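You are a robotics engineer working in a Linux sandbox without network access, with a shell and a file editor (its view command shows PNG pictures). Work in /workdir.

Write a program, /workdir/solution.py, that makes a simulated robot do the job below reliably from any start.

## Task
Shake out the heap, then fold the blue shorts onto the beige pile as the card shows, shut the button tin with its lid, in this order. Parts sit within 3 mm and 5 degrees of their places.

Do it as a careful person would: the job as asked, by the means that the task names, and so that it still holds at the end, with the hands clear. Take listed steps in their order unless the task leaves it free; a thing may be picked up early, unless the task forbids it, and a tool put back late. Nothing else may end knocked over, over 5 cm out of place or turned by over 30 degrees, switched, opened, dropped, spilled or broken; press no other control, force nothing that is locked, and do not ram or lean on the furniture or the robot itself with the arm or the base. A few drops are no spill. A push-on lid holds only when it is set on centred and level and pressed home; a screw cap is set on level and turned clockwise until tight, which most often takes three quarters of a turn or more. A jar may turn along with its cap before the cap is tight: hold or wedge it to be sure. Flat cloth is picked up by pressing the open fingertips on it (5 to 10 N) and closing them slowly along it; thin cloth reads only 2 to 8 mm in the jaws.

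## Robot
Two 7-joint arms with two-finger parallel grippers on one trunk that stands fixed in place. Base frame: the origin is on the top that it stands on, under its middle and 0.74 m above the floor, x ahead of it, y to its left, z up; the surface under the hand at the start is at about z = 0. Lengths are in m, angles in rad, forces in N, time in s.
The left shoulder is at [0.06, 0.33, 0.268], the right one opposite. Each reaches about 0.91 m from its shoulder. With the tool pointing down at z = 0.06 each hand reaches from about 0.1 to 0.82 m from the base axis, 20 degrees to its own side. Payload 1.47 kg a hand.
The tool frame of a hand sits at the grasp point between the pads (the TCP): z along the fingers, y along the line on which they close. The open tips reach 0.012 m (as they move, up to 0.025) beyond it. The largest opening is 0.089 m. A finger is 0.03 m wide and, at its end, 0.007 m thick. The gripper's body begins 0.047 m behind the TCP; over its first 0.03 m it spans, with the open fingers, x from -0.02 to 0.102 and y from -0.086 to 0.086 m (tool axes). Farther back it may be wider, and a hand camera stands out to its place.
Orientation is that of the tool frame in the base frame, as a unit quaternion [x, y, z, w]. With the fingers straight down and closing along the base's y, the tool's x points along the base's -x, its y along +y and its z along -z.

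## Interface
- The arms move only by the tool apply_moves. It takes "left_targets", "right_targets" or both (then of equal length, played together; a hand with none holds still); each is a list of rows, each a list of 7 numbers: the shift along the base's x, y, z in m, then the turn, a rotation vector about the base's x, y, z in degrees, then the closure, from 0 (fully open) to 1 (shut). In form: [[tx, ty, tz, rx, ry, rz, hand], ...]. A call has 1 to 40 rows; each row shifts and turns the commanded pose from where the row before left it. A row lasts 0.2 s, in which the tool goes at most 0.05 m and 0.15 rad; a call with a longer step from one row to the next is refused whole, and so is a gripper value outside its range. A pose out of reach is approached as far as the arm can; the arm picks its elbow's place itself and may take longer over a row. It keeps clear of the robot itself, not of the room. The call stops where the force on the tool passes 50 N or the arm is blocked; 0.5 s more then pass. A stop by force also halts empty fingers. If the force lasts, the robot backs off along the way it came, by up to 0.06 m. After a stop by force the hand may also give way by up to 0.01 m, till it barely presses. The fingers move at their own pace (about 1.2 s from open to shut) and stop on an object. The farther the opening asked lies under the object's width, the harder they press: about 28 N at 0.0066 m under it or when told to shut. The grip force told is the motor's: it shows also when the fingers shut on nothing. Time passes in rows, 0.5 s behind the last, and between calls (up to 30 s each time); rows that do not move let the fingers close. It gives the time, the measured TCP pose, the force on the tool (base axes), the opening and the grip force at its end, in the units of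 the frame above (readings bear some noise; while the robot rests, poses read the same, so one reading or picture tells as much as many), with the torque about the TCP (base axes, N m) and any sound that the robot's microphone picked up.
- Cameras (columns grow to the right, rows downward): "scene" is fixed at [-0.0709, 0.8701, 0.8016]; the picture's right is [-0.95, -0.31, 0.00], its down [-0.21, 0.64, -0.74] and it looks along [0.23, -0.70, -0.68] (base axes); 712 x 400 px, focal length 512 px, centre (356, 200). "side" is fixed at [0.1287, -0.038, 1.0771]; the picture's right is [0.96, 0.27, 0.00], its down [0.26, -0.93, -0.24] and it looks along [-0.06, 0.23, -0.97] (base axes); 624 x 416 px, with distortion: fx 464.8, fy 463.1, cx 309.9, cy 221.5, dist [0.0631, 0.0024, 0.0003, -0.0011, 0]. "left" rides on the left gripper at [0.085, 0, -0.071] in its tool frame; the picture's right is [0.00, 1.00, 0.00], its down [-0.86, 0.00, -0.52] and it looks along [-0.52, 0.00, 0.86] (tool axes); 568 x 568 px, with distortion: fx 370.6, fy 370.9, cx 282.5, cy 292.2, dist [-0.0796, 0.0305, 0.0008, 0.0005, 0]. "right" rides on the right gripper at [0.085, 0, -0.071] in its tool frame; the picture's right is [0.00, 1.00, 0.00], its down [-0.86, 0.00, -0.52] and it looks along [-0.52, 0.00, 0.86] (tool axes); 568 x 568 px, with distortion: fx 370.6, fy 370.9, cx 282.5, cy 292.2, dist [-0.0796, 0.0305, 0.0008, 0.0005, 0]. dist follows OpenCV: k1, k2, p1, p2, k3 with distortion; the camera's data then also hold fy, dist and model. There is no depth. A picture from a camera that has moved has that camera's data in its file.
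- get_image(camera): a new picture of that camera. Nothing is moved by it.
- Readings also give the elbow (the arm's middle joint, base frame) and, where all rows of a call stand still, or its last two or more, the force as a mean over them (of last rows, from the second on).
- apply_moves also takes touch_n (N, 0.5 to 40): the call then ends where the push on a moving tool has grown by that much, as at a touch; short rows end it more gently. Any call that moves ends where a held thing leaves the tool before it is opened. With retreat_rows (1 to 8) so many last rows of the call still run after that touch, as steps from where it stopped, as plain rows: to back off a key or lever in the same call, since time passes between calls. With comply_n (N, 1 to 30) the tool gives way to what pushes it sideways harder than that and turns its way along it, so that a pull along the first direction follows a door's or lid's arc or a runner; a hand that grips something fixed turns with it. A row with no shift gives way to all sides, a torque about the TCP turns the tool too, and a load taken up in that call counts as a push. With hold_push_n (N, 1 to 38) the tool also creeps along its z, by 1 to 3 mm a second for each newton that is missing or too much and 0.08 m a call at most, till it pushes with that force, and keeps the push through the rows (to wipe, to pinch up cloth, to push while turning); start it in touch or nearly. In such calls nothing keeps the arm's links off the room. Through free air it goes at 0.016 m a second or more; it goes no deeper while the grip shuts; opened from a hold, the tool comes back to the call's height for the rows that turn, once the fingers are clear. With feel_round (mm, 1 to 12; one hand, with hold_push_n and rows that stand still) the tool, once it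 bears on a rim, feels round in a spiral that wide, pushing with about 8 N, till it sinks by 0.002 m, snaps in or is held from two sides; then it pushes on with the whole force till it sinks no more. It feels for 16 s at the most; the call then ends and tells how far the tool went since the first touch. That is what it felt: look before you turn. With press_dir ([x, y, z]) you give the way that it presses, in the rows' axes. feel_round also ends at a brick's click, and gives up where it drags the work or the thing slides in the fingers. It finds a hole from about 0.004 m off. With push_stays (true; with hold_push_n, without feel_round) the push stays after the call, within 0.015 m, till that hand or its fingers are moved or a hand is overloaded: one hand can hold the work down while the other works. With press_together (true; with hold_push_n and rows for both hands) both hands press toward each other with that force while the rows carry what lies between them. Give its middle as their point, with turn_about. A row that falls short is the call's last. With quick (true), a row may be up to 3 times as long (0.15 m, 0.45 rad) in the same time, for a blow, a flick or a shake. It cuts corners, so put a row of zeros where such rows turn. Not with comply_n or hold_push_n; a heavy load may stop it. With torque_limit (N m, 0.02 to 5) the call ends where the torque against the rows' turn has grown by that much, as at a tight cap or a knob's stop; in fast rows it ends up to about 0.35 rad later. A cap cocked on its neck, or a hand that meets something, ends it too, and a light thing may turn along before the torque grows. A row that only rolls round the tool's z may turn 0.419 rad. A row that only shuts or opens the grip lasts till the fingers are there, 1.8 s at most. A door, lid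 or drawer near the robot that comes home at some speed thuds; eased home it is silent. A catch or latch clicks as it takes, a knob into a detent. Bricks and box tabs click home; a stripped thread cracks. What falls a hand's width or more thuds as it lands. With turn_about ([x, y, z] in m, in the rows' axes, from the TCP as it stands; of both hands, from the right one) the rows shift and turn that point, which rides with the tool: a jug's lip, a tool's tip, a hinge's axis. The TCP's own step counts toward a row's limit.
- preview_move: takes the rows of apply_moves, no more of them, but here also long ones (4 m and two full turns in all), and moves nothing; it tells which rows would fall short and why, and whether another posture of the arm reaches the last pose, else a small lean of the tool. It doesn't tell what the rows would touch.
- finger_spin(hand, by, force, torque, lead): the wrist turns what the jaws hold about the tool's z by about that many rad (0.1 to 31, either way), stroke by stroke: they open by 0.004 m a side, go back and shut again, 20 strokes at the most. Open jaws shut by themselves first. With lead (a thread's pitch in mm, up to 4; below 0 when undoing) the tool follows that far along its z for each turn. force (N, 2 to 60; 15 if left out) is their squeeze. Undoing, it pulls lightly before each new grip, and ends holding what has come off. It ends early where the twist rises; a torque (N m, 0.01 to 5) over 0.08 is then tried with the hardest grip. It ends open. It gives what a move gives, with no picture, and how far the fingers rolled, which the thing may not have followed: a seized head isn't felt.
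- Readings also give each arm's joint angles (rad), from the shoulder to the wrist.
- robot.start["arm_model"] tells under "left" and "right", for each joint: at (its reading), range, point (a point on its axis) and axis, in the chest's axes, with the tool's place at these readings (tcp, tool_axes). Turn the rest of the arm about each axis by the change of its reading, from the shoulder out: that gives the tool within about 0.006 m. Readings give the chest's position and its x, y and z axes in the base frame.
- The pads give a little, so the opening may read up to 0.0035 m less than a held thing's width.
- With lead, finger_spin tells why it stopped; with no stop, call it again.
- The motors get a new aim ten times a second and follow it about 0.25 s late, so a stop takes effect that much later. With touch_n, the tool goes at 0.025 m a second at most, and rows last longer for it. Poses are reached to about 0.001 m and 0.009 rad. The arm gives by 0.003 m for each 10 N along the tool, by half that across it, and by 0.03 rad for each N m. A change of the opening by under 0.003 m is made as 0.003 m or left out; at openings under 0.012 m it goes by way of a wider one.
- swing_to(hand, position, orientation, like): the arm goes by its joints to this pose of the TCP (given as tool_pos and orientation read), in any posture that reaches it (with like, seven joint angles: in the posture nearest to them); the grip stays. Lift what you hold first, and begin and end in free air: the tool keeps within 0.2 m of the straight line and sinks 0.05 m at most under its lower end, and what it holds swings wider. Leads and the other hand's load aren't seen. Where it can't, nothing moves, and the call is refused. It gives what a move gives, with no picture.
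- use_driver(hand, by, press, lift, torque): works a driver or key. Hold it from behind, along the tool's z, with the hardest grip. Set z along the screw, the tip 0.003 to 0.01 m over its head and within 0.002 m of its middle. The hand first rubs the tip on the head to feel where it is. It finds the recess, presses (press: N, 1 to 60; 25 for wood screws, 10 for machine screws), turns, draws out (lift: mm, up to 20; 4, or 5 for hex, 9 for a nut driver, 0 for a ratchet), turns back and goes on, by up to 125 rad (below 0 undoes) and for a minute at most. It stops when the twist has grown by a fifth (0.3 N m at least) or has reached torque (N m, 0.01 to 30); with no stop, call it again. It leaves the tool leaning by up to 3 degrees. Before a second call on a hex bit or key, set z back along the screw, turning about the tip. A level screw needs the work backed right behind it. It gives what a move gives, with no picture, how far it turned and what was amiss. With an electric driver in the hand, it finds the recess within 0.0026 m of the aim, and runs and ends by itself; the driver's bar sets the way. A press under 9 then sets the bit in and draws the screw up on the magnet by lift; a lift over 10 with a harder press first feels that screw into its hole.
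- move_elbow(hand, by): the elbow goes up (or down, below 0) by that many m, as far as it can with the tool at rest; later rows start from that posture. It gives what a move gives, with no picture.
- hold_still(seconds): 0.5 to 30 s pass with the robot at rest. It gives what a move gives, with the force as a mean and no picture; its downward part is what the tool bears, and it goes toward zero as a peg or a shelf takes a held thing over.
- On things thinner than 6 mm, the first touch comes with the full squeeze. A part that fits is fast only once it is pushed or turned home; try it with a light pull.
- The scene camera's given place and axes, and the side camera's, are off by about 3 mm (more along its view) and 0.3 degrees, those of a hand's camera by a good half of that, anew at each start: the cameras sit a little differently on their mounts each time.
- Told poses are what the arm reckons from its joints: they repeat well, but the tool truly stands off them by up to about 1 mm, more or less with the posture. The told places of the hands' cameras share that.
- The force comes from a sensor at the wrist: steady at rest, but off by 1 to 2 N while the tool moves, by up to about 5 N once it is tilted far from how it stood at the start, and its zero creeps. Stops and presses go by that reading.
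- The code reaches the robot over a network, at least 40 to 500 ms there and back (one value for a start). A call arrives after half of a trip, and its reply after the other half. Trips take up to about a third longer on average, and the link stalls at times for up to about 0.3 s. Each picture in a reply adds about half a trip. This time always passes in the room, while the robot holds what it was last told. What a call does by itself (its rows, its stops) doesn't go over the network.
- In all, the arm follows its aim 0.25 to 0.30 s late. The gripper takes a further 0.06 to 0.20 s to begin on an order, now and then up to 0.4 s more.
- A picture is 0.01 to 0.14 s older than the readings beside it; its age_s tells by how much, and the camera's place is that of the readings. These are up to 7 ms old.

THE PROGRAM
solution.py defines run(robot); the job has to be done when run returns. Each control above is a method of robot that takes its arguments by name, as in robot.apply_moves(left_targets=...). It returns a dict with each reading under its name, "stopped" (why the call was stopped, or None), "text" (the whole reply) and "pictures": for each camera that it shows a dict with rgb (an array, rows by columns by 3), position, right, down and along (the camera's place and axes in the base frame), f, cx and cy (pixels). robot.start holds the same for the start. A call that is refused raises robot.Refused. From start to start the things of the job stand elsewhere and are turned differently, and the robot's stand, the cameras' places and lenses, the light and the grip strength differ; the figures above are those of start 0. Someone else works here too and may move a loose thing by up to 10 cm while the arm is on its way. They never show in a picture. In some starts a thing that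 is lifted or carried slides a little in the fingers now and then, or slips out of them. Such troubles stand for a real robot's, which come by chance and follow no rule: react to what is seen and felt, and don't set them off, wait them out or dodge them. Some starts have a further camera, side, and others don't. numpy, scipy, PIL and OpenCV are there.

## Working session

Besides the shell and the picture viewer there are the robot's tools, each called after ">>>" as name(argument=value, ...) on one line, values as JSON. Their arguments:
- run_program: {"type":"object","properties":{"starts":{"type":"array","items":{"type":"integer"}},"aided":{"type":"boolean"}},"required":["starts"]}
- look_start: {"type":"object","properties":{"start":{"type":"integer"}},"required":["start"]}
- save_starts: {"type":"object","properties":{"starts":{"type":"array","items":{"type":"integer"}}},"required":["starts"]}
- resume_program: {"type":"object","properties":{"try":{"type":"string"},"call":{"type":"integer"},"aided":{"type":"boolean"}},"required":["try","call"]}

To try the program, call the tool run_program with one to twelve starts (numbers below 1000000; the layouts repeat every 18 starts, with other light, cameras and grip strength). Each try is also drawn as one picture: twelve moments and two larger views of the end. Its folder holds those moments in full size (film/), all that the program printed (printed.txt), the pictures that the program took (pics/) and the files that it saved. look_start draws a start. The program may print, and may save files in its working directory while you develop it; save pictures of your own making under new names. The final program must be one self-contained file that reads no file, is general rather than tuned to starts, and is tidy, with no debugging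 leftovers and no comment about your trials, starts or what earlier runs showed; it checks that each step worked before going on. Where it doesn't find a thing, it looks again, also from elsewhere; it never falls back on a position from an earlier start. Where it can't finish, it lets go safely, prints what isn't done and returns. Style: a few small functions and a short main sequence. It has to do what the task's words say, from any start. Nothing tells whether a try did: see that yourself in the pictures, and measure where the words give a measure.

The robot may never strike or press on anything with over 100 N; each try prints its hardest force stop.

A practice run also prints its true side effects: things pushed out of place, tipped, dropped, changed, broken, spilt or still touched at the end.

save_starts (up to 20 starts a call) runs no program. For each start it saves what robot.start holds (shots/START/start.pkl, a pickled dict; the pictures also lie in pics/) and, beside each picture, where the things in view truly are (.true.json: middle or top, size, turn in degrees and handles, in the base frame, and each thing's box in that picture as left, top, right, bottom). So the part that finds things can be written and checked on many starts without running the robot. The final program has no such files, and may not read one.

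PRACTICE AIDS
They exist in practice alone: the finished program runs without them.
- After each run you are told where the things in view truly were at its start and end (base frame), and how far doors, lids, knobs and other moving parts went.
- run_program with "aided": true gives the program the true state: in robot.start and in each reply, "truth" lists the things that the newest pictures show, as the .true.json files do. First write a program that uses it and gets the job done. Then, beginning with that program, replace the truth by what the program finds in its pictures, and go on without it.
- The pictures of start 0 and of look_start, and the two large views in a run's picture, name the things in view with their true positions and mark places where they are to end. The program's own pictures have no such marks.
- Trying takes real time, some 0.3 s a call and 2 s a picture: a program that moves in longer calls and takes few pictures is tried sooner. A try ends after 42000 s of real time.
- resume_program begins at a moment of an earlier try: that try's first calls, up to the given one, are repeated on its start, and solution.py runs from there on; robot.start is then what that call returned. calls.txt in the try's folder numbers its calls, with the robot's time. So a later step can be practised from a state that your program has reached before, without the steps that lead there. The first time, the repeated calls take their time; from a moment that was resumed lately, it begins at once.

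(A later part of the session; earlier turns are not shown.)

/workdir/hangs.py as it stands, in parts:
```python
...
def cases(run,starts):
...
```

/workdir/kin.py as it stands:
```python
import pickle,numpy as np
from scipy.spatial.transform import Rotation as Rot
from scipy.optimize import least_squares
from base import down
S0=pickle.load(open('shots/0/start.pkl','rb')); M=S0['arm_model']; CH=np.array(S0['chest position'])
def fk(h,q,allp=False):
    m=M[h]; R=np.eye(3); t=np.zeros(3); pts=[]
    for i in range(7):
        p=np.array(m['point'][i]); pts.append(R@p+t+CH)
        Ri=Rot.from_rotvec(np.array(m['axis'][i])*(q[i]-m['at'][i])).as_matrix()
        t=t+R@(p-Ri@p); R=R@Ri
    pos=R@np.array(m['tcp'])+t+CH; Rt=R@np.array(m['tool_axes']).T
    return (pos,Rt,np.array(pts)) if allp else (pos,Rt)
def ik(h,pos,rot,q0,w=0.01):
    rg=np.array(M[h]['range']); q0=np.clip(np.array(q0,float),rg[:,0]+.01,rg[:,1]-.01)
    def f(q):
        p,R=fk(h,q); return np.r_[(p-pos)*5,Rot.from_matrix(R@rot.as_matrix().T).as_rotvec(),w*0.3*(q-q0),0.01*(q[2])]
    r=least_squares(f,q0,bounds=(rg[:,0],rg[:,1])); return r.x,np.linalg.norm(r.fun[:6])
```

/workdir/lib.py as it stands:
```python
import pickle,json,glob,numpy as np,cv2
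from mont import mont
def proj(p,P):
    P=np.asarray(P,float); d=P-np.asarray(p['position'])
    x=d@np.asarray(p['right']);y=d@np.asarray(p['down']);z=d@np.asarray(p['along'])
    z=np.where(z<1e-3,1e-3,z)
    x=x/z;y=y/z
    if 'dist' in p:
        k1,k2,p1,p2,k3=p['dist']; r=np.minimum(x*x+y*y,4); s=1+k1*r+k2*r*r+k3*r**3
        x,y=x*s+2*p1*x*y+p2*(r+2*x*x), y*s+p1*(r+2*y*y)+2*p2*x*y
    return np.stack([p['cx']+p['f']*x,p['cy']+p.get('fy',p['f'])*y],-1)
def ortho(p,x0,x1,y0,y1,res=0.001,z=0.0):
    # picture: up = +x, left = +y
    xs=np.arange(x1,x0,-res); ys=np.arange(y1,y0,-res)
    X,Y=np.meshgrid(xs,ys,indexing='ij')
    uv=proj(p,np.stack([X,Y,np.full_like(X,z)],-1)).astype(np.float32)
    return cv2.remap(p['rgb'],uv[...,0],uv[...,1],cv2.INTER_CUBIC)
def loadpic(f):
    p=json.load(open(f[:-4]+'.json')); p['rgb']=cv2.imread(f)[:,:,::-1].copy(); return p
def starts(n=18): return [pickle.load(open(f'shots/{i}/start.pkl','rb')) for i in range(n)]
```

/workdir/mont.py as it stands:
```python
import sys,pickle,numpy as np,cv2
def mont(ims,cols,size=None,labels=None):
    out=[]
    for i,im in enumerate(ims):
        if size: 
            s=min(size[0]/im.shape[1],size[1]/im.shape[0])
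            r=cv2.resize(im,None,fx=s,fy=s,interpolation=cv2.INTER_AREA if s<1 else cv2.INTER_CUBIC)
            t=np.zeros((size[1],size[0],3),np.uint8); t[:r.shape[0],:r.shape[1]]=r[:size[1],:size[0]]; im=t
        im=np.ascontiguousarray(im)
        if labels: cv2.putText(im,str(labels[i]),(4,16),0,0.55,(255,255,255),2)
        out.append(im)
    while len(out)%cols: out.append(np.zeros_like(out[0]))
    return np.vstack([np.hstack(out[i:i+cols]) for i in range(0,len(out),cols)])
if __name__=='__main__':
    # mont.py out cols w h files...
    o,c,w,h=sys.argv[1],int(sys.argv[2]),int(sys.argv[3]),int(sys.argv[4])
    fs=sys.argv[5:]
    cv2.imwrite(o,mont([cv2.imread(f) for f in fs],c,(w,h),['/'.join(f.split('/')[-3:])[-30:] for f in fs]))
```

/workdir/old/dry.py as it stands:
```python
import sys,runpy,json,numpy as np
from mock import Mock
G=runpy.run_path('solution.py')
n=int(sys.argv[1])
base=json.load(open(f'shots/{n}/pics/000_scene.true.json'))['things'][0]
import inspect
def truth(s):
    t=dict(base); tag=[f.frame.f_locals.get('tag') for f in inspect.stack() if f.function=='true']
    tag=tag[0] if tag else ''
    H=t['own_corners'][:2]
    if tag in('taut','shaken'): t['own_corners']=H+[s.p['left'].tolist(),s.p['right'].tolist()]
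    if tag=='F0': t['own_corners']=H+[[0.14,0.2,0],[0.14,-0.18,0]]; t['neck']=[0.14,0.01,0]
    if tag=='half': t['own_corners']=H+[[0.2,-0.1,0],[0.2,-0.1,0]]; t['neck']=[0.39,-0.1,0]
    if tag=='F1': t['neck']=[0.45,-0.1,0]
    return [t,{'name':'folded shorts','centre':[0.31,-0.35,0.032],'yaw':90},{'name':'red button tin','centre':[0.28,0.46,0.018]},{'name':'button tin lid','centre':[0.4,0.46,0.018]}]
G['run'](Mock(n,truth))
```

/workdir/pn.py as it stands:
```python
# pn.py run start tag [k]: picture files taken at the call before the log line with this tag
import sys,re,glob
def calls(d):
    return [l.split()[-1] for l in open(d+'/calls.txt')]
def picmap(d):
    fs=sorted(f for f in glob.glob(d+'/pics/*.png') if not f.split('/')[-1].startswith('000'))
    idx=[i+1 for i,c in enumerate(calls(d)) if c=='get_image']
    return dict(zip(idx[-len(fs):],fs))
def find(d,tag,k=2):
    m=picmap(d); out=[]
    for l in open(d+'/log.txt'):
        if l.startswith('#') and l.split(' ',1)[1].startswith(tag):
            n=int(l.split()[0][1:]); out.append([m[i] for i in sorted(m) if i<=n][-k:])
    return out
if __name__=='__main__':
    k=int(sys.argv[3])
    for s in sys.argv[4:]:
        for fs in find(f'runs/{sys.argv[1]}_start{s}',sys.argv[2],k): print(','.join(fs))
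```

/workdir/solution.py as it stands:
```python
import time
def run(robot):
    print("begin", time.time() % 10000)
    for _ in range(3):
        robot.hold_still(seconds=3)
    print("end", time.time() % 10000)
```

View /workdir/v/a.png

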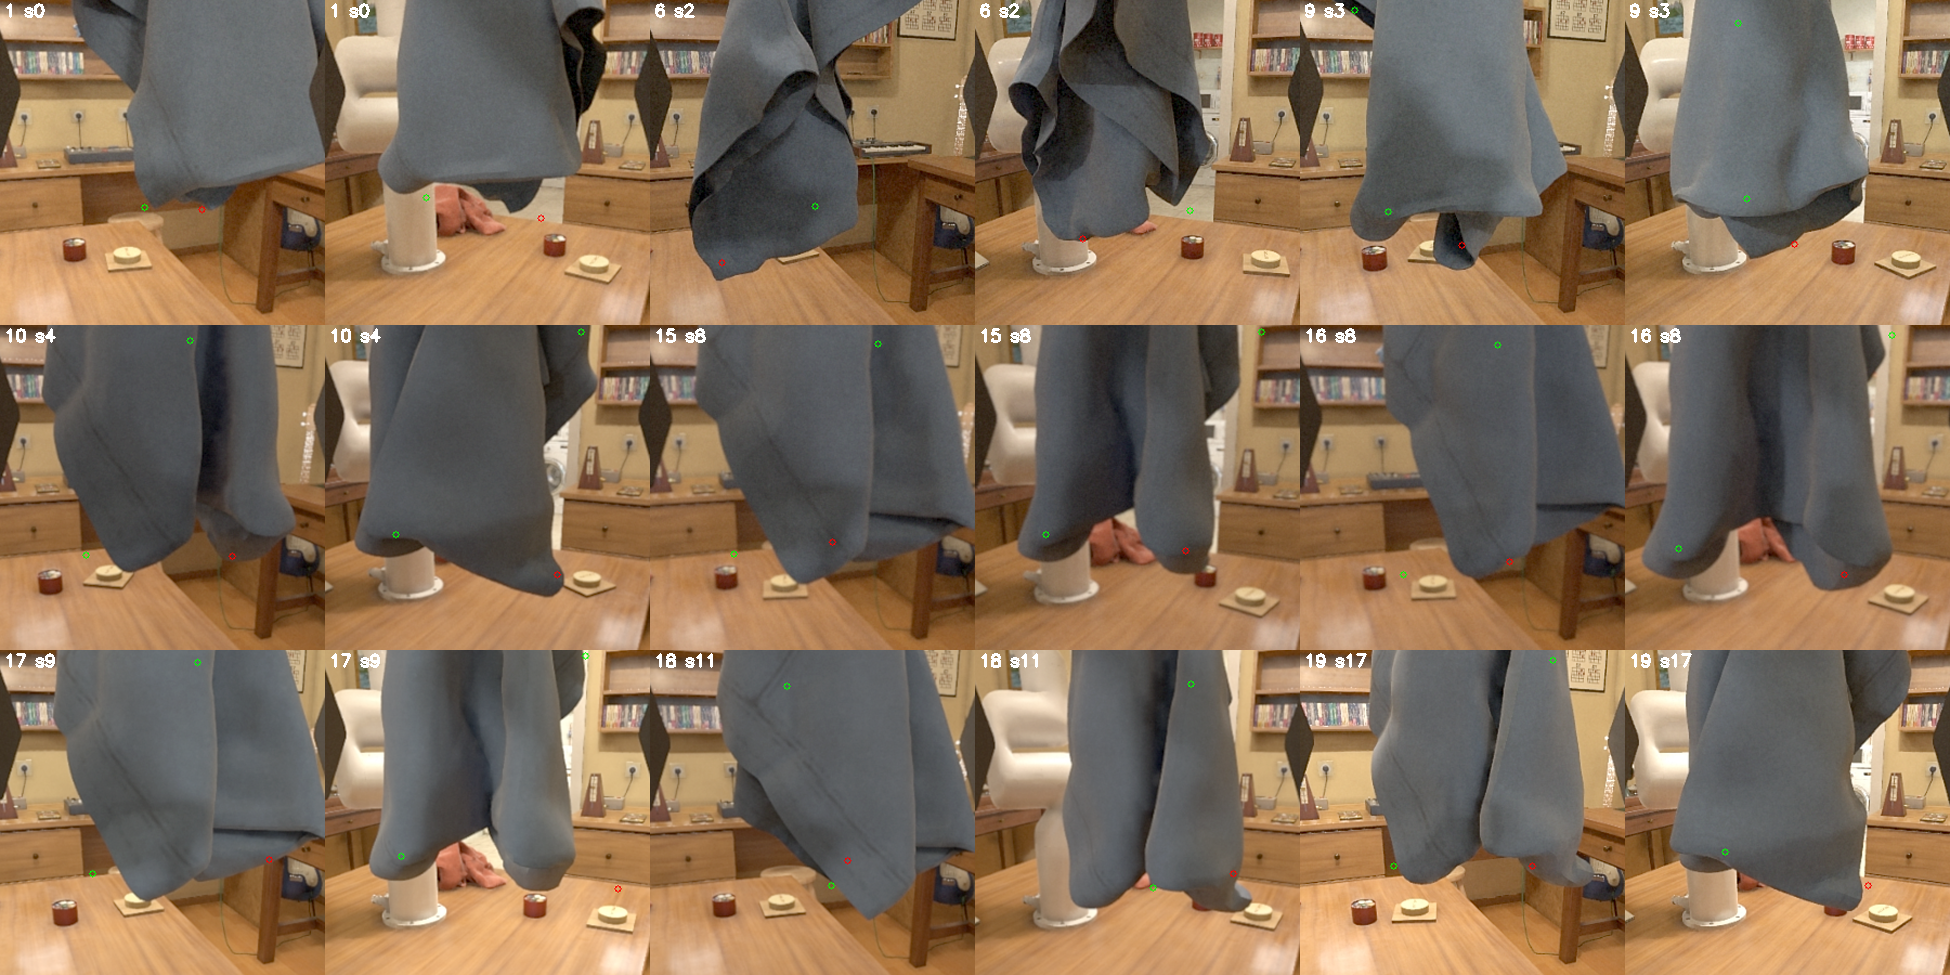

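```bash
cd /workdir; ls old; tail -5 runs/009_start8/printed.txt | cut -c1-300; wc -l runs/009_start8/solution.py runs/006_start3/solution.py; sed -n '/^def run/,$p' runs/009_start8/solution.py | head -70; python3 mont.py v/a.png 2 990 900 runs/009_start8/film.png runs/009_start13/film.png
```

```text
band.py
core.py
dbg.py
dry.py
e.py
e_kin.py
e_lid.py
sol012.py
t22 l q[0.6,-0.8,0.2,2.1] OFF [-0.117, -0.007, 0.137] 0.07 r q[-0.7,-1.2,0.6,1.8] OFF [-0.138, -0.009, 0.126] 0.01
t24 l q[0.8,-1.3,0.5,2.6] OFF [-0.116, -0.007, 0.137] 0.07 r q[-0.3,-1.8,0.7,2.3] OFF [-0.138, -0.008, 0.126] 0.01
t26 l q[0.7,-1.1,-0.1,2.2] OFF [-0.117, -0.007, 0.137] 0.07 r q[0.4,-1.6,-0.1,2.4] OFF [-0.138, -0.009, 0.125] 0.01
t31 r q[0.2,-0.6,-1.3,2.3] OFF [-0.139, -0.008, 0.126] 0.01
t32 r q[-0.3,-0.8,-1.2,2.5] OFF [-0.138, -0.008, 0.125] 0.01
  318 runs/009_start8/solution.py
  511 runs/006_start3/solution.py
  829 total
def run(robot):
    A = Q(robot)
    A.swing("right", as_state(look_state("right", 0.33, -0.36, 0.36)))
    k, (ex, ey), size = find_pile(A.picture("right"))
    A.swing("left", as_state(look_state("left", 0.30, 0.12, 0.42)))
    a = bearing(ey); c = k - 0.139 * ex + 0.1585 * ey
    print(np.round(c, 3), a)
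    def pair(u, z, lean):
        return {"left": dict(at=[*(c + u * ex + 0.10 * ey), z], yaw=a, lean=-lean * ex, gap=0.005), "right": dict(at=[*(c + u * ex - 0.138 * ey), z], yaw=a - 180, lean=-lean * ex, gap=0.005)}
    A.move({"left": dict(at=[0.42, 0.2, 0.3], yaw=90, lean=[0, 0]), "right": dict(at=[0.42, -0.04, 0.3], yaw=-90, lean=[0, 0])}, speed=0.08)
    A.move(pair(0.0, 0.40, 0), speed=0.08)
    A.move(pair(-0.145, 0.37, 20)); A.true("", ("scene", "side")) if 0 else [A.picture(k) for k in robot.start["pictures"] if k in ("scene", "side")]
    A.move(pair(-0.13, 0.32, 20), pair(0.0, 0.22, 20))
    A.move(pair(0.135, 0.08, 20)); A.picture("scene")
    A.move(pair(0.135, 0.2, 0))
    A.move({"left": dict(at=[0.3, 0.15, 0.3]), "right": dict(at=[0.3, -0.02, 0.3])}, speed=0.08)
    A.move({"left": dict(at=[0.16, 0.14, 0.14]), "right": dict(at=[0.16, -0.025, 0.14])}); [A.picture(k) for k in robot.start["pictures"] if k in ("scene", "side")]
    A.move({"left": dict(at=[0.3, 0.3, 0.3]), "right": look_state("right", 0.33, -0.36, 0.3)}, speed=0.08)
    A.move({"right": dict(at=[*(c - 0.27 * ey + 0.02 * ex), 0.16], yaw=-100, lean=[0, 0])}, {"right": dict(at=[*(c - 0.23 * ey - 0.03 * ex), 0.045], yaw=-100, lean=30 * ey)})
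    A.picture("right")
    A.move({"right": dict(at=[*(c - 0.22 * ey - 0.12 * ex), 0.045], yaw=-125, lean=30 * heading(55))})
    A.picture("right")
```

View /workdir/v/a.png

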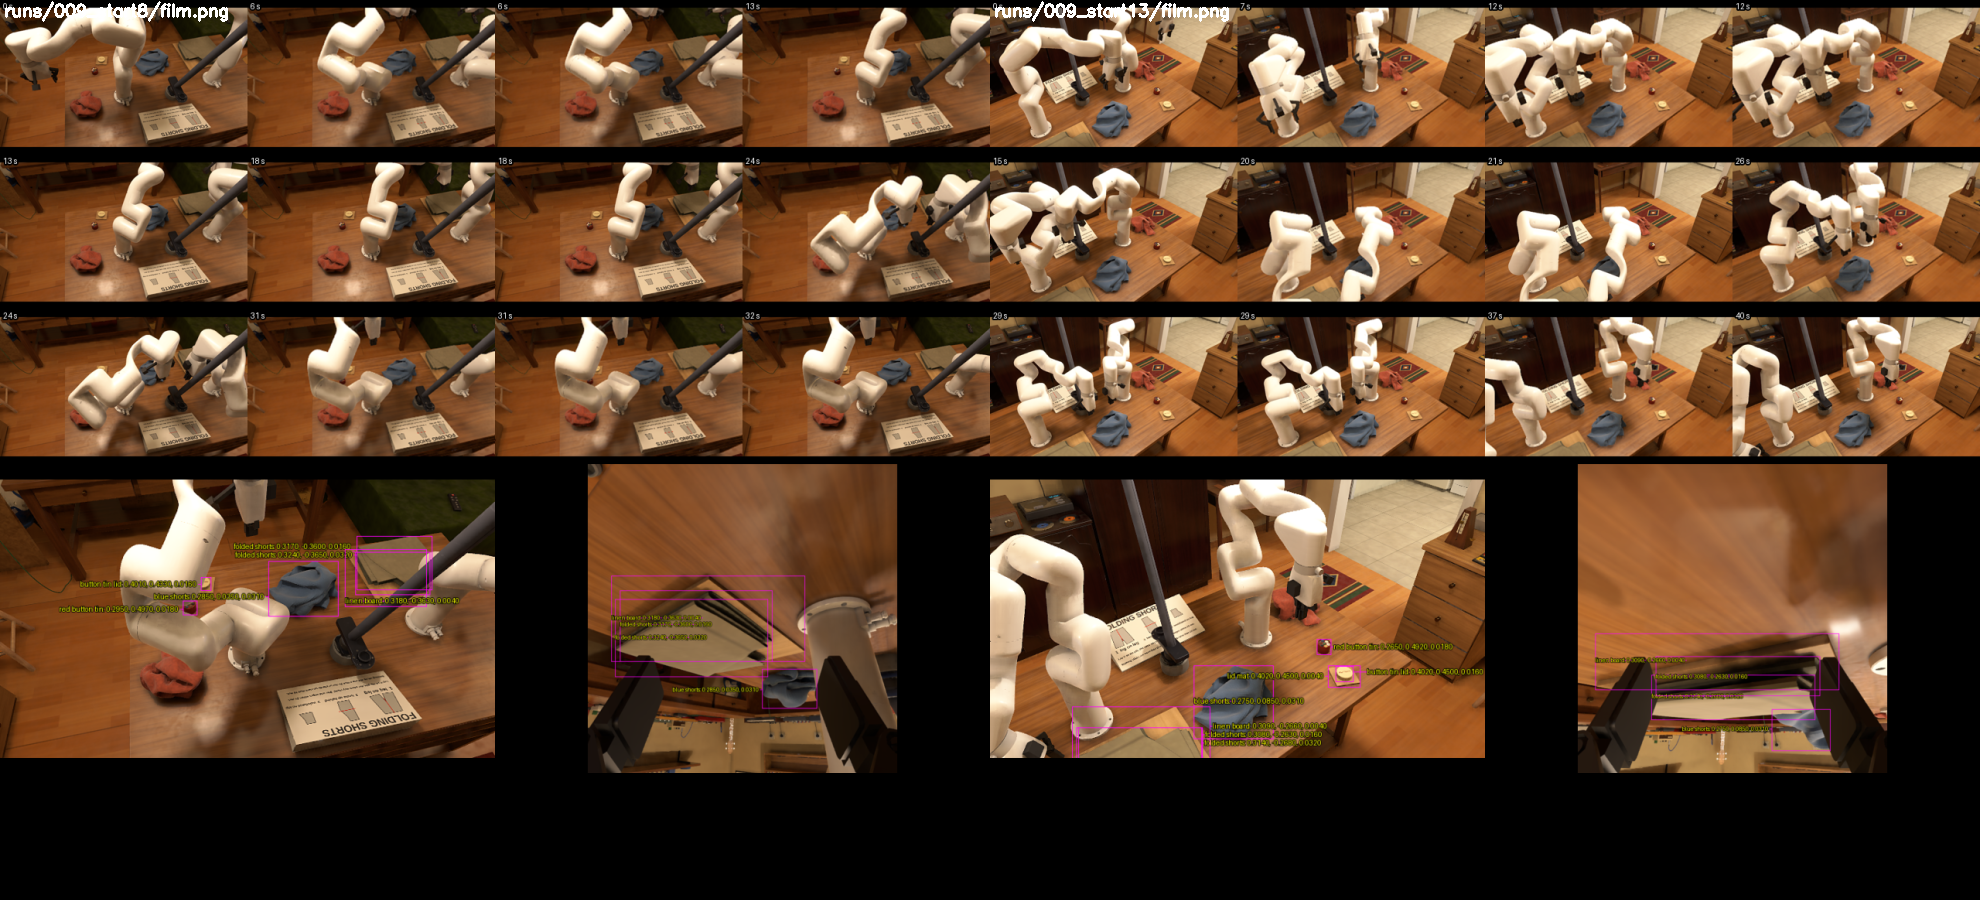

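```bash
cd /workdir; sed -n '/^def run/,$p' runs/006_start3/solution.py | head -40; grep -n "^def " runs/006_start3/solution.py | tail -22 | cut -c1-100; cut -c1-170 runs/006_start3/printed.txt | head -40; ls runs/006_start3/pics/*.png | xargs -n1 basename | tr '\n' ' '
```

```text
def run(robot):
    A = Dbg(robot)
    key = round(robot.start["right_tool_pos"][2], 4)
    A.swing("right", as_state(park("right")))
    A.picture("right")
    A.swing("left", as_state(look_state("left", 0.30, 0.12, 0.42)))
    plan = VARIANTS.get(key)
    print("plan", key, plan)
    if plan is None: unfold(A)
    elif plan[0] == "ii": variant_ii(A, plan[1])
    elif plan[0] == "y": variant_y(A, *plan[1:])
    else: variant_far(A)

VARIANTS = {0.3189: ("ii", False), 0.3272: ("ii", True), 0.3634: ("y", 0.40, False, 0.05), 0.2663: ("y", 0.36, False, 0.065), 0.3119: ("far",), 0.3674: ("ii", False)}
190:def tip_grasp(points, tip, inset=0.025):
197:def hang_bottom(pic, top):
206:def natural(hand, at, yaw, period=180, prefer=None):
246:def look_state(hand, x, y, z=0.40):
251:def as_state(d):
255:def park(hand):
259:def pinch(A, spots, gap=0.045, floor=0.004, force=6, also=None):
269:def shake(hands, n=2, amp=0.09):
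273:def side_view(hand, z=0.45):
278:def release(A, hands, gap=0.05, to=None):
282:def tail(A, hand, toward):
291:def unfold(A):
331:def both_look(A, tag):
339:def waist_up(A, left_yaw=90):
364:def pair(mid, z, d, ang):
370:def pile_of(A):
376:def to_pile(A, pl, pr):
396:def variant_ii(A, conventional):
437:def variant_y(A, xc, direct, gap):
469:def variant_far(A):
479:def lid_test(A):
498:def run(robot):
plan 0.2784 None
first [0.174 0.226] [0.18783551 0.19938086] -62.536479817390386
  t9.0 r48 | l [0.188, 0.2, 0.05] w60.3 F[0.3, -0.2, 0.1]
  t14.5 r275 | l [0.186, 0.203, 0.029] w5.9 F[0.5, -0.4, 6.4] OFF [-0.002, 0.004, -0.021] 0.00 q[1.03, -0.38, -0.3, 3.05, -0.19, 0.71, -0.17]
  t20.6 r611 | l [0.308, 0.021, 0.698] w5.6 F[0.0, 0.3, -2.3] | r [0.4, -0.42, 0.42] w88.8 F[1.5, -0.7, -0.4]
hang1 TRUE [[0.281, 0.012, 0.518], [0.316, 0.091, 0.174], [0.383, -0.029, 0.303], [0.334, 0.013, 0.569]] neck [0.325, -0.064, 0.477] open 0.11 top 0.716 {'corners': [[0.3
ell 0.4660000000000004
  t25.3 r835 | l [0.308, 0.261, 0.244] w5.6 F[0.1, -0.6, -1.4] | r [0.28, -0.099, 0.329] w88.8 F[-0.3, -1.1, 0.3]
tail [ 0.286 -0.084] [ 0.29800896 -0.06207319] 61.291180327246295
lay1 TRUE [[0.282, 0.23, 0.05], [0.321, -0.013, 0.002], [0.441, -0.024, 0.015], [0.335, 0.21, 0.102]] neck [0.323, 0.109, 0.053] open 0.2 top 0.259 {'corners': [[0.286, -
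  t27.7 r963 | r [0.297, -0.062, 0.033] w44.8 F[0.0, -0.4, 0.5]
  t31.6 r1142 | r [0.298, -0.061, 0.03] w8.1 F[-1.7, 0.4, 6.4]
pinch2 TRUE [[0.282, 0.23, 0.05], [0.321, -0.013, 0.002], [0.441, -0.024, 0.015], [0.335, 0.21, 0.102]] neck [0.323, 0.109, 0.053] open 0.2 top 0.259 {'corners': [[0.286,
  t39.5 r1412 | l [0.398, 0.421, 0.418] w88.8 F[0.3, 0.2, 0.3] | r [0.309, 0.049, 0.798] w6.3 F[0.9, -1.1, -2.2]
hang2 TRUE [[0.324, 0.058, 0.261], [0.341, 0.072, 0.776], [0.255, 0.023, 0.556], [0.409, 0.099, 0.309]] neck [0.334, 0.039, 0.442] open 0.12 top 0.827 {'corners': [[0.332
ell 0.5504000000000006
  t46.9 r1634 | l [0.278, 0.16, 0.348] w88.8 F[-0.1, -0.2, -0.1] | r [0.33, -0.301, 0.187] w5.9 F[-0.1, 0.0, -0.8]
tail [0.336 0.148] [0.3318243 0.1233512] -99.61506985871428
lay2 TRUE [[0.326, 0.112, 0.002], [0.333, -0.313, 0.128], [0.295, -0.142, 0.026], [0.472, 0.013, 0.001]] neck [0.419, -0.093, 0.002] open 0.37 top 0.191 {'corners': [[0.3
  t50.0 r1770 | l [0.33, 0.124, 0.032] w45.1 F[0.0, 0.0, 0.3]
  t54.1 r1935 | l [0.332, 0.123, 0.03] w3.7 F[1.4, -1.6, 6.1]
  t56.8 r2026 | l [0.327, 0.216, 0.546] w3.7 F[0.4, -1.8, -1.8] | r [0.33, -0.216, 0.547] w5.9 F[0.0, 1.2, -1.5]
both TRUE [[0.308, 0.232, 0.303], [0.321, -0.22, 0.494], [0.272, -0.168, 0.252], [0.337, 0.19, 0.318]] neck [0.311, 0.023, 0.266] open 0.17 top 0.551 {'corners': [[0.287,
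  t59.0 r2083 | l [0.327, 0.238, 0.547] w3.7 F[0.2, -3.0, -1.3] OFF [-0.003, -0.057, -0.003] 0.01 q[-0.09, -0.38, 0.26, 1.42, 0.1, 2.09, 1.77] | r [0.33, -0.238, 0.547] w
taut TRUE [[0.308, 0.215, 0.298], [0.312, -0.235, 0.498], [0.305, -0.165, 0.255], [0.358, 0.198, 0.323]] neck [0.324, 0.029, 0.275] open 0.14 top 0.551 {'corners': [[0.30
  t63.2 r2191 | l [0.327, 0.224, 0.547] w3.7 F[-0.1, -1.3, -1.2] | r [0.33, -0.223, 0.546] w5.9 F[-0.6, 1.3, -1.5]
shaken TRUE [[0.305, 0.236, 0.302], [0.313, -0.222, 0.497], [0.284, -0.169, 0.251], [0.34, 0.194, 0.319]] neck [0.312, 0.025, 0.268] open 0.16 top 0.551 {'corners': [[0.2
  t69.0 r2357 | l [0.26, 0.223, 0.081] w3.7 F[-0.2, -0.6, 0.4] | r [0.263, -0.222, 0.085] w5.9 F[0.8, -1.4, 12.8]
  t74.2 r2459 | l [0.301, 0.2, 0.451] w88.8 F[0.1, -0.1, 0.1] | r [0.302, -0.2, 0.451] w88.8 F[-0.2, -0.6, 0.7]
laid TRUE [[0.312, 0.245, 0.008], [0.27, -0.271, 0.083], [0.321, -0.151, 0.022], [0.392, 0.171, 0.002]] neck [0.345, 0.017, 0.001] open 0.37 top 0.108 {'corners': [[0.265
000_left.png 000_right.png 000_scene.png 000_side.png 002_right.png 005_left.png 011_right.png 012_scene.png 014_right.png 015_scene.png 021_left.png 022_scene.png 025_left.png 026_scene.png 031_scene.png 033_scene.png 034_left.png 035_right.png 037_scene.png 038_left.png 039_right.png 044_scene.png 045_side.png 046_left.png 047_right.png 
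```

```bash
cd /workdir; cat > seg.py <<'E'
from hangs import *
from scipy import ndimage
C=cases('012',[0,1,2,3,4,5,6,8,9,11,13,17]); ims=[];lab=[]
def seg(p):
    rgb=cv2.GaussianBlur(p['rgb'].astype(np.float32),(0,0),1.0)
    tint=(rgb[...,2]-rgb[...,0])/(rgb[...,2]+rgb[...,0]+10)
    v=rgb[...,0]
    return tint,v,(tint>np.interp(v,[60,130],[-0.17,0.0]))&(rgb[...,2]>0.8*rgb[...,1])&(v<170)
for i in eval(sys.argv[1]):
    c=C[i]
    for f in c['files'][1:]:
        p=loadpic(f); im=(255*(p['rgb'][...,::-1]/255.)**0.7).astype(np.uint8).copy()
        t,v,m=seg(p)
        e=m&~ndimage.binary_erosion(m,iterations=1); im[e]=(0,255,0)
        ims.append(im[::-1,::-1][60:400,80:480]); lab.append(f"{i} s{c['s']}")
cv2.imwrite('v/a.png',mont(ims,5,(390,330),lab))
E
python3 - <<'E'
import sys; sys.argv=['',"[0,1,5,6,8,9,10,11,15,18]"]; exec(open('/workdir/seg.py').read())
E
```

```text
(no output)
```

View /workdir/v/a.png

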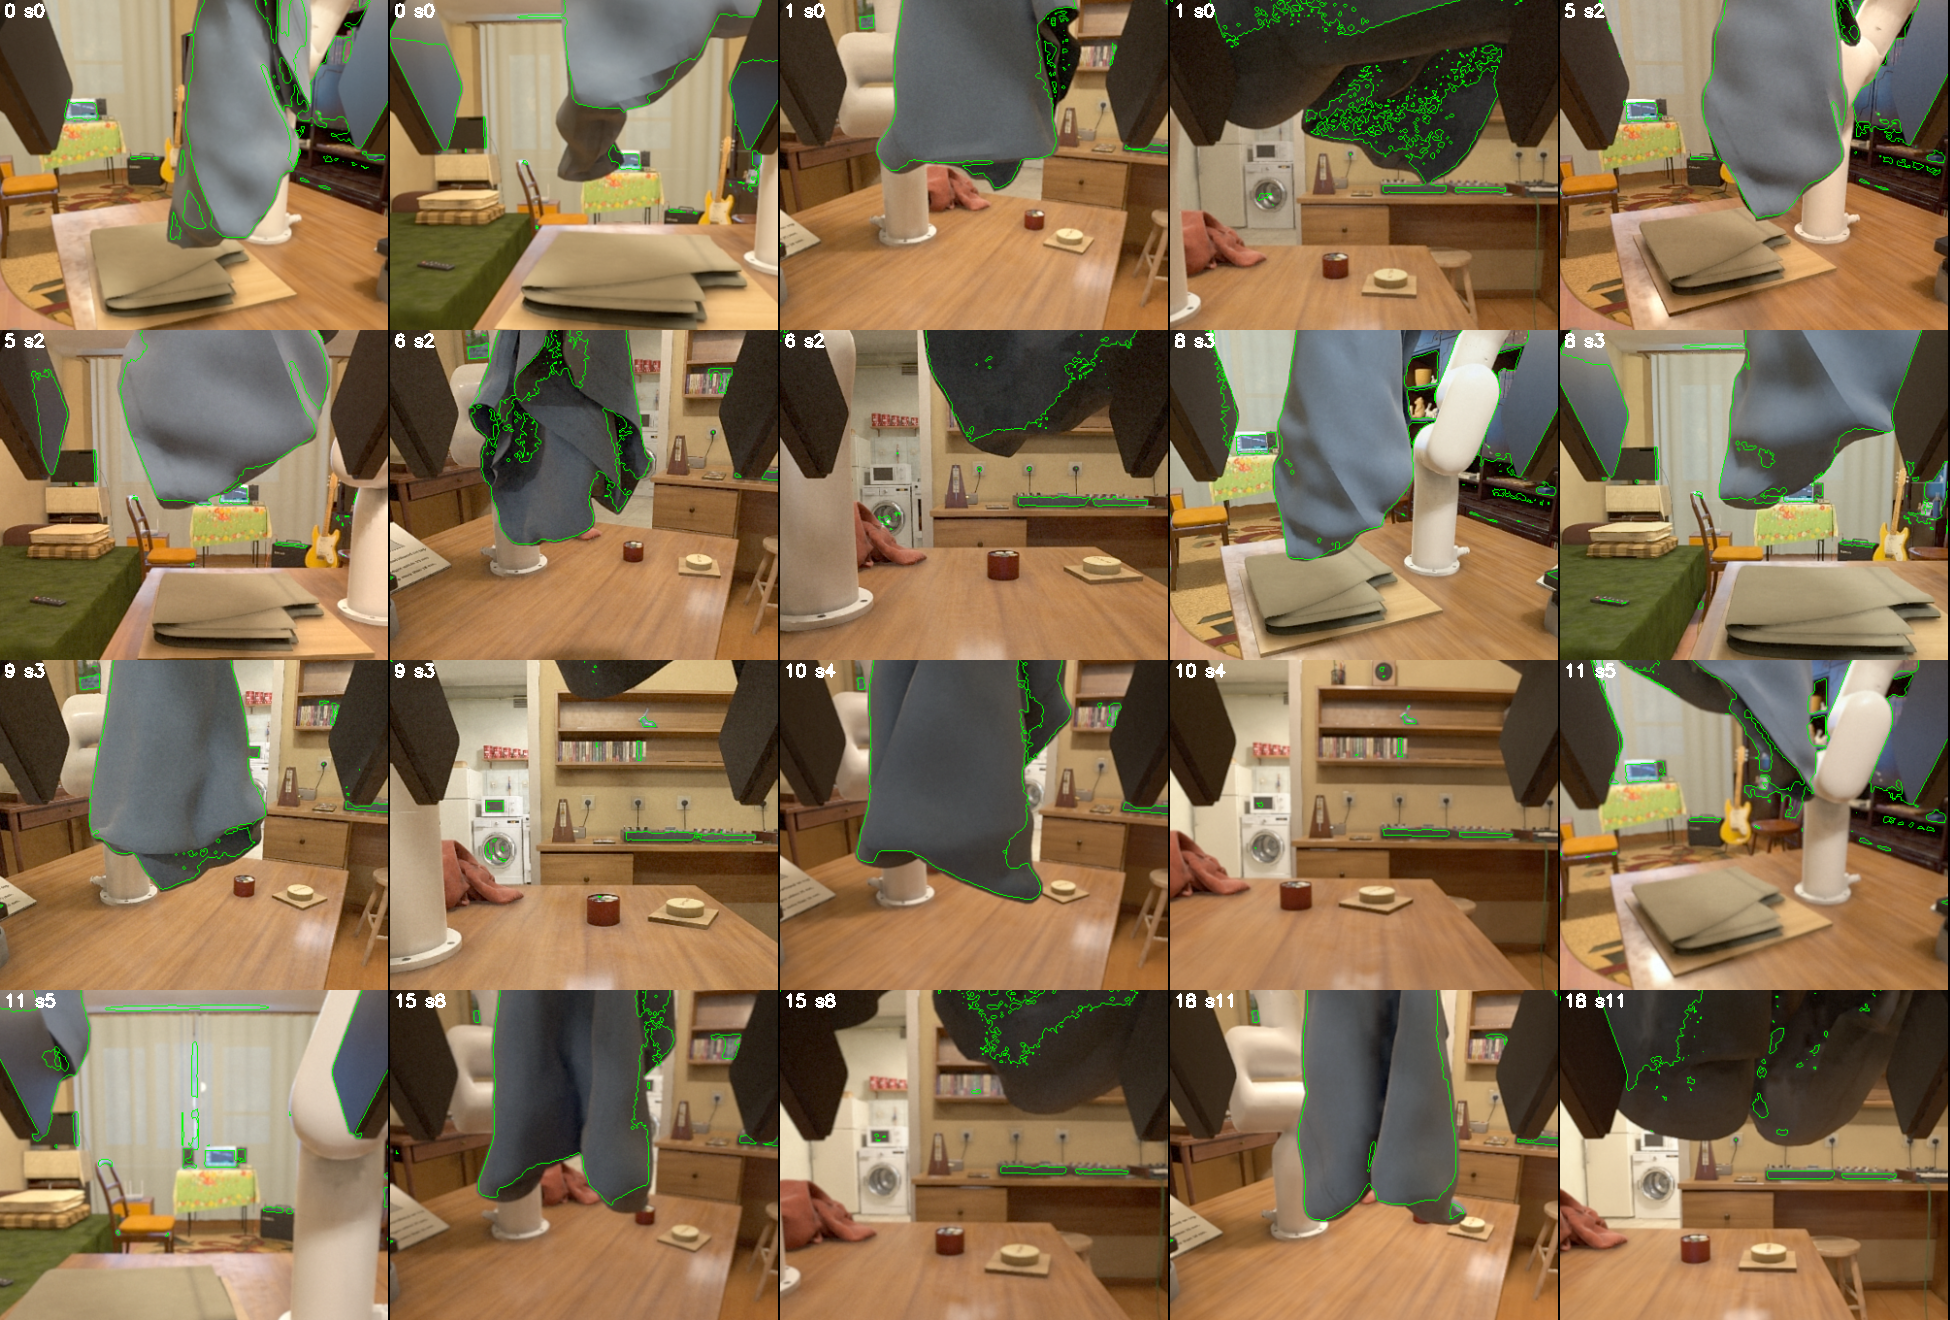

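```bash
cd /workdir; cp main.py old/main012.py; cat fake.py; cat dry.py; cat mock.py | head -80
```

```text
# ======== kinematic rehearsal: no cloth is touched
STAGE = {"n": 0}
_survey = survey


def survey(arms, pile, y, thickness=0.005):
    arms.move({h: overhead(h, 0.32, y + 0.17 * SIDE[h]) for h in HANDS}, speed=0.08)
    STAGE["n"] += 1
    if STAGE["n"] == 1:
        return np.hypot(GX - 0.28, (GY - 0.08) * 0.8) < 0.1
    if STAGE["n"] == 2:
        return Frame([0.175, y], 0).mask(np.vstack([HALF, HALF[::-1] * [1, -1]])) & (GX < 0.51)
    return Frame([0.175, y - 0.1], 0).mask(HALF) & (GX < 0.51)


def hanging_cloth(pics, axis, step=0.004):
    x, y, z = np.mgrid[-0.02:0.02:step, -0.02:0.02:step, 0.232:0.44:step]
    return np.stack([x + axis[0] + P.get("dx", 0), y + axis[1] + P.get("dy", 0), z], -1).reshape(-1, 3)


Arms.width = lambda self, hand: 0.003
_goal = Arms.goal


def goal(self, hand, **k):
    s = _goal(self, hand, **k)
    if REAL and s[1] > -0.15 and s[1] < 0.27 and 0.13 < s[0] < 0.45:
        s[2] = max(s[2], 0.17 if s[0] > 0.2 or s[1] > -0.1 else 0)
    return s


Arms.goal = goal
_move = Arms.move


def move(self, *legs, **k):
    k.pop("hold_push_n", None); k.pop("touch_n", None)
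    return _move(self, *legs, **k)


Arms.move = move
COUNT = [0]


def at_hem_corner(*a):
    COUNT[0] += 1
    return COUNT[0] > 1


REAL = True
import sys,numpy as np
from mock import Mock
src=open('main.py').read()+open('dev.py').read()+"VARIANTS={}\n"+open('fake.py').read()+"REAL=False\n"
G={}; exec(src,G)
yp=float(sys.argv[1]); ang=float(sys.argv[2])
G['find_pile']=lambda pic: G['Frame'](np.array([0.31,yp])-G['Frame']([0,0],ang).at(0.131,0.158),ang)
G['P'].update(eval(sys.argv[3]) if len(sys.argv)>3 else {})
G['run'](Mock(0))
"""kinematic dry run: checks row limits, reach and joint ranges"""
import sys,pickle,json,runpy,numpy as np,cv2
from scipy.spatial.transform import Rotation as Rot
import kin
class Refused(Exception): pass
class Mock:
    Refused=Refused
    def __init__(s,n,truth=None):
        s.start=pickle.load(open(f'shots/{n}/start.pkl','rb')); s.n=n; s.t=0
        s.q={h:np.array(s.start[h+'_joint angles']) for h in('left','right')}
        s.p={h:np.array(s.start[h+'_tool_pos']) for h in s.q}; s.r={h:Rot.from_quat(s.start[h+'_orientation']) for h in s.q}; s.g={h:0 for h in s.q}
        s.truth=truth; s.poly=np.array([[0.2,-0.05],[0.38,-0.08],[0.36,0.18],[0.22,0.2]])
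    def reply(s,warn=''):
        d={'stopped':None,'text':warn,'time':s.t,'pictures':{}}
        for h in s.q:
            d.update({h+'_tool_pos':s.p[h].tolist(),h+'_orientation':s.r[h].as_quat().tolist(),h+'_gripper_width':max(0.089*(1-s.g[h]),0.004),h+'_ft_force':[0,0,0],h+'_joint angles':s.q[h].tolist()})
        return d
    def swing_to(s,hand,position,orientation,like):
        s.p[hand]=np.array(position); s.r[hand]=Rot.from_quat(orientation); s.q[hand],e=kin.ik(hand,s.p[hand],s.r[hand],like); s.t+=3.5
        return s.reply()
    def apply_moves(s,left_targets=None,right_targets=None,quick=False,**kw):
        warn={}; T={h:t for h,t in(('left',left_targets),('right',right_targets)) if t}
        n=len(next(iter(T.values()))); assert n<=40 and all(len(t)==n for t in T.values())
        assert not(quick and 'hold_push_n' in kw)
        for i in range(n):
            for h,t in T.items():
                r=np.array(t[i]); k=3 if quick else 1
                assert np.linalg.norm(r[:3])<=0.05*k+1e-9 and np.radians(np.linalg.norm(r[3:6]))<=0.15*k+1e-9 and 0<=r[6]<=1,r
                s.p[h]=s.p[h]+r[:3]; s.r[h]=Rot.from_rotvec(r[3:6],degrees=True)*s.r[h]; s.g[h]=r[6]
                if np.abs(r[:6]).max()>1e-9:
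                    q0=s.q[h].copy()
                    s.q[h],e=kin.ik(h,s.p[h],s.r[h],q0)
                    if e>0.02: warn[h]=f'REACH {h} {e:.2f} at {np.round(s.p[h],2)} q{np.round(s.q[h],1)}'
            d=s.clear()
            if d[0]<0.0: warn['c']=f'CLOSE {d[0]:.3f} {d[1]}'
        s.t+=0.2*n+0.8
        return s.reply(' '.join(warn.values()))
    def balls(s,h):
        p,R,P=kin.fk(h,s.q[h],True); B=[]
        for a,b,r,nm in((P[0]-[0,0,0.25],P[1],0.065,'base'),(P[1],P[3],0.06,'upper'),(P[3],P[4],0.055,'fore'),(P[4],p-0.247*R[:,2],0.055,'wrist'),(p-0.247*R[:,2],p-0.07*R[:,2],0.045,'hand'),(p+R@[0.03,0,-0.08],p+R@[0.09,0,-0.07],0.02,'cam'),(p-0.05*R[:,2],p+0.015*R[:,2],0.02,'finger')):
            B+=[(a+(b-a)*t,r,nm) for t in np.linspace(0,1,5)]
        return B
    def clear(s):
        a,b=s.balls('left'),s.balls('right')
        D=np.linalg.norm(np.array([x[0] for x in a])[:,None]-np.array([x[0] for x in b])[None],axis=2)-np.array([x[1] for x in a])[:,None]-np.array([x[1] for x in b])[None]
        i,j=np.unravel_index(D.argmin(),D.shape); return D.min(),(a[i][2],b[j][2])
    def get_image(s,camera):
        s.t+=0.35; p=dict(s.start['pictures'][camera])
        if camera in s.q:
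            R=s.r[camera]; p.update(position=s.p[camera]+R.apply([0.085,0,-0.071]),right=R.apply([0,1,0]),down=R.apply([-0.857,0,-0.515]),along=R.apply([-0.515,0,0.857]))
            from lib import proj
            im=np.full((568,568,3),(160,90,40),np.uint8)
            o='left' if camera=='right' else 'right'
            P=np.c_[s.poly,np.zeros(len(s.poly))]
            if s.p[o][2]>0.65: P=s.p[o]+np.array([[0,0,0],[0.1,0,-0.3],[0,0,-0.6],[-0.1,0,-0.3]])
            cv2.fillPoly(im,[np.clip(proj(p,P),-2000,2000).astype(np.int32)],(90,105,130)); p['rgb']=im
        out={'pictures':{camera:p},'text':'taken','stopped':None}
        if s.truth: out['truth']=s.truth(s)
        return out
    def hold_still(s,seconds): s.t+=seconds; return s.reply()
```

```bash
cd /workdir; ls -la main.py dev.py solution.py old/; cmp main.py old/main012.py && echo same
```

```text
-rw-r--r-- 1 agent agent  4554 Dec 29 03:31 dev.py
-rw-r--r-- 1 agent agent 25868 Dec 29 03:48 main.py
-rw-r--r-- 1 agent agent   165 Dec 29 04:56 solution.py

old/:
total 112
drwxr-xr-x 2 agent agent  4096 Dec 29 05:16 .
drwxr-xr-x 8 agent agent  4096 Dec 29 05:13 ..
-rw-r--r-- 1 agent agent  2037 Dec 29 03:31 band.py
-rw-r--r-- 1 agent agent  7870 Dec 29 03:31 core.py
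-rw-r--r-- 1 agent agent  1571 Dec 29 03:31 dbg.py
-rw-r--r-- 1 agent agent   893 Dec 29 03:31 dry.py
-rw-r--r-- 1 agent agent 13173 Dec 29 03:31 e.py
-rw-r--r-- 1 agent agent  2600 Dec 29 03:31 e_kin.py
-rw-r--r-- 1 agent agent  1823 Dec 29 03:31 e_lid.py
-rw-r--r-- 1 agent agent 25868 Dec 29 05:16 main012.py
-rw-r--r-- 1 agent agent 31122 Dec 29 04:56 sol012.py
same
```

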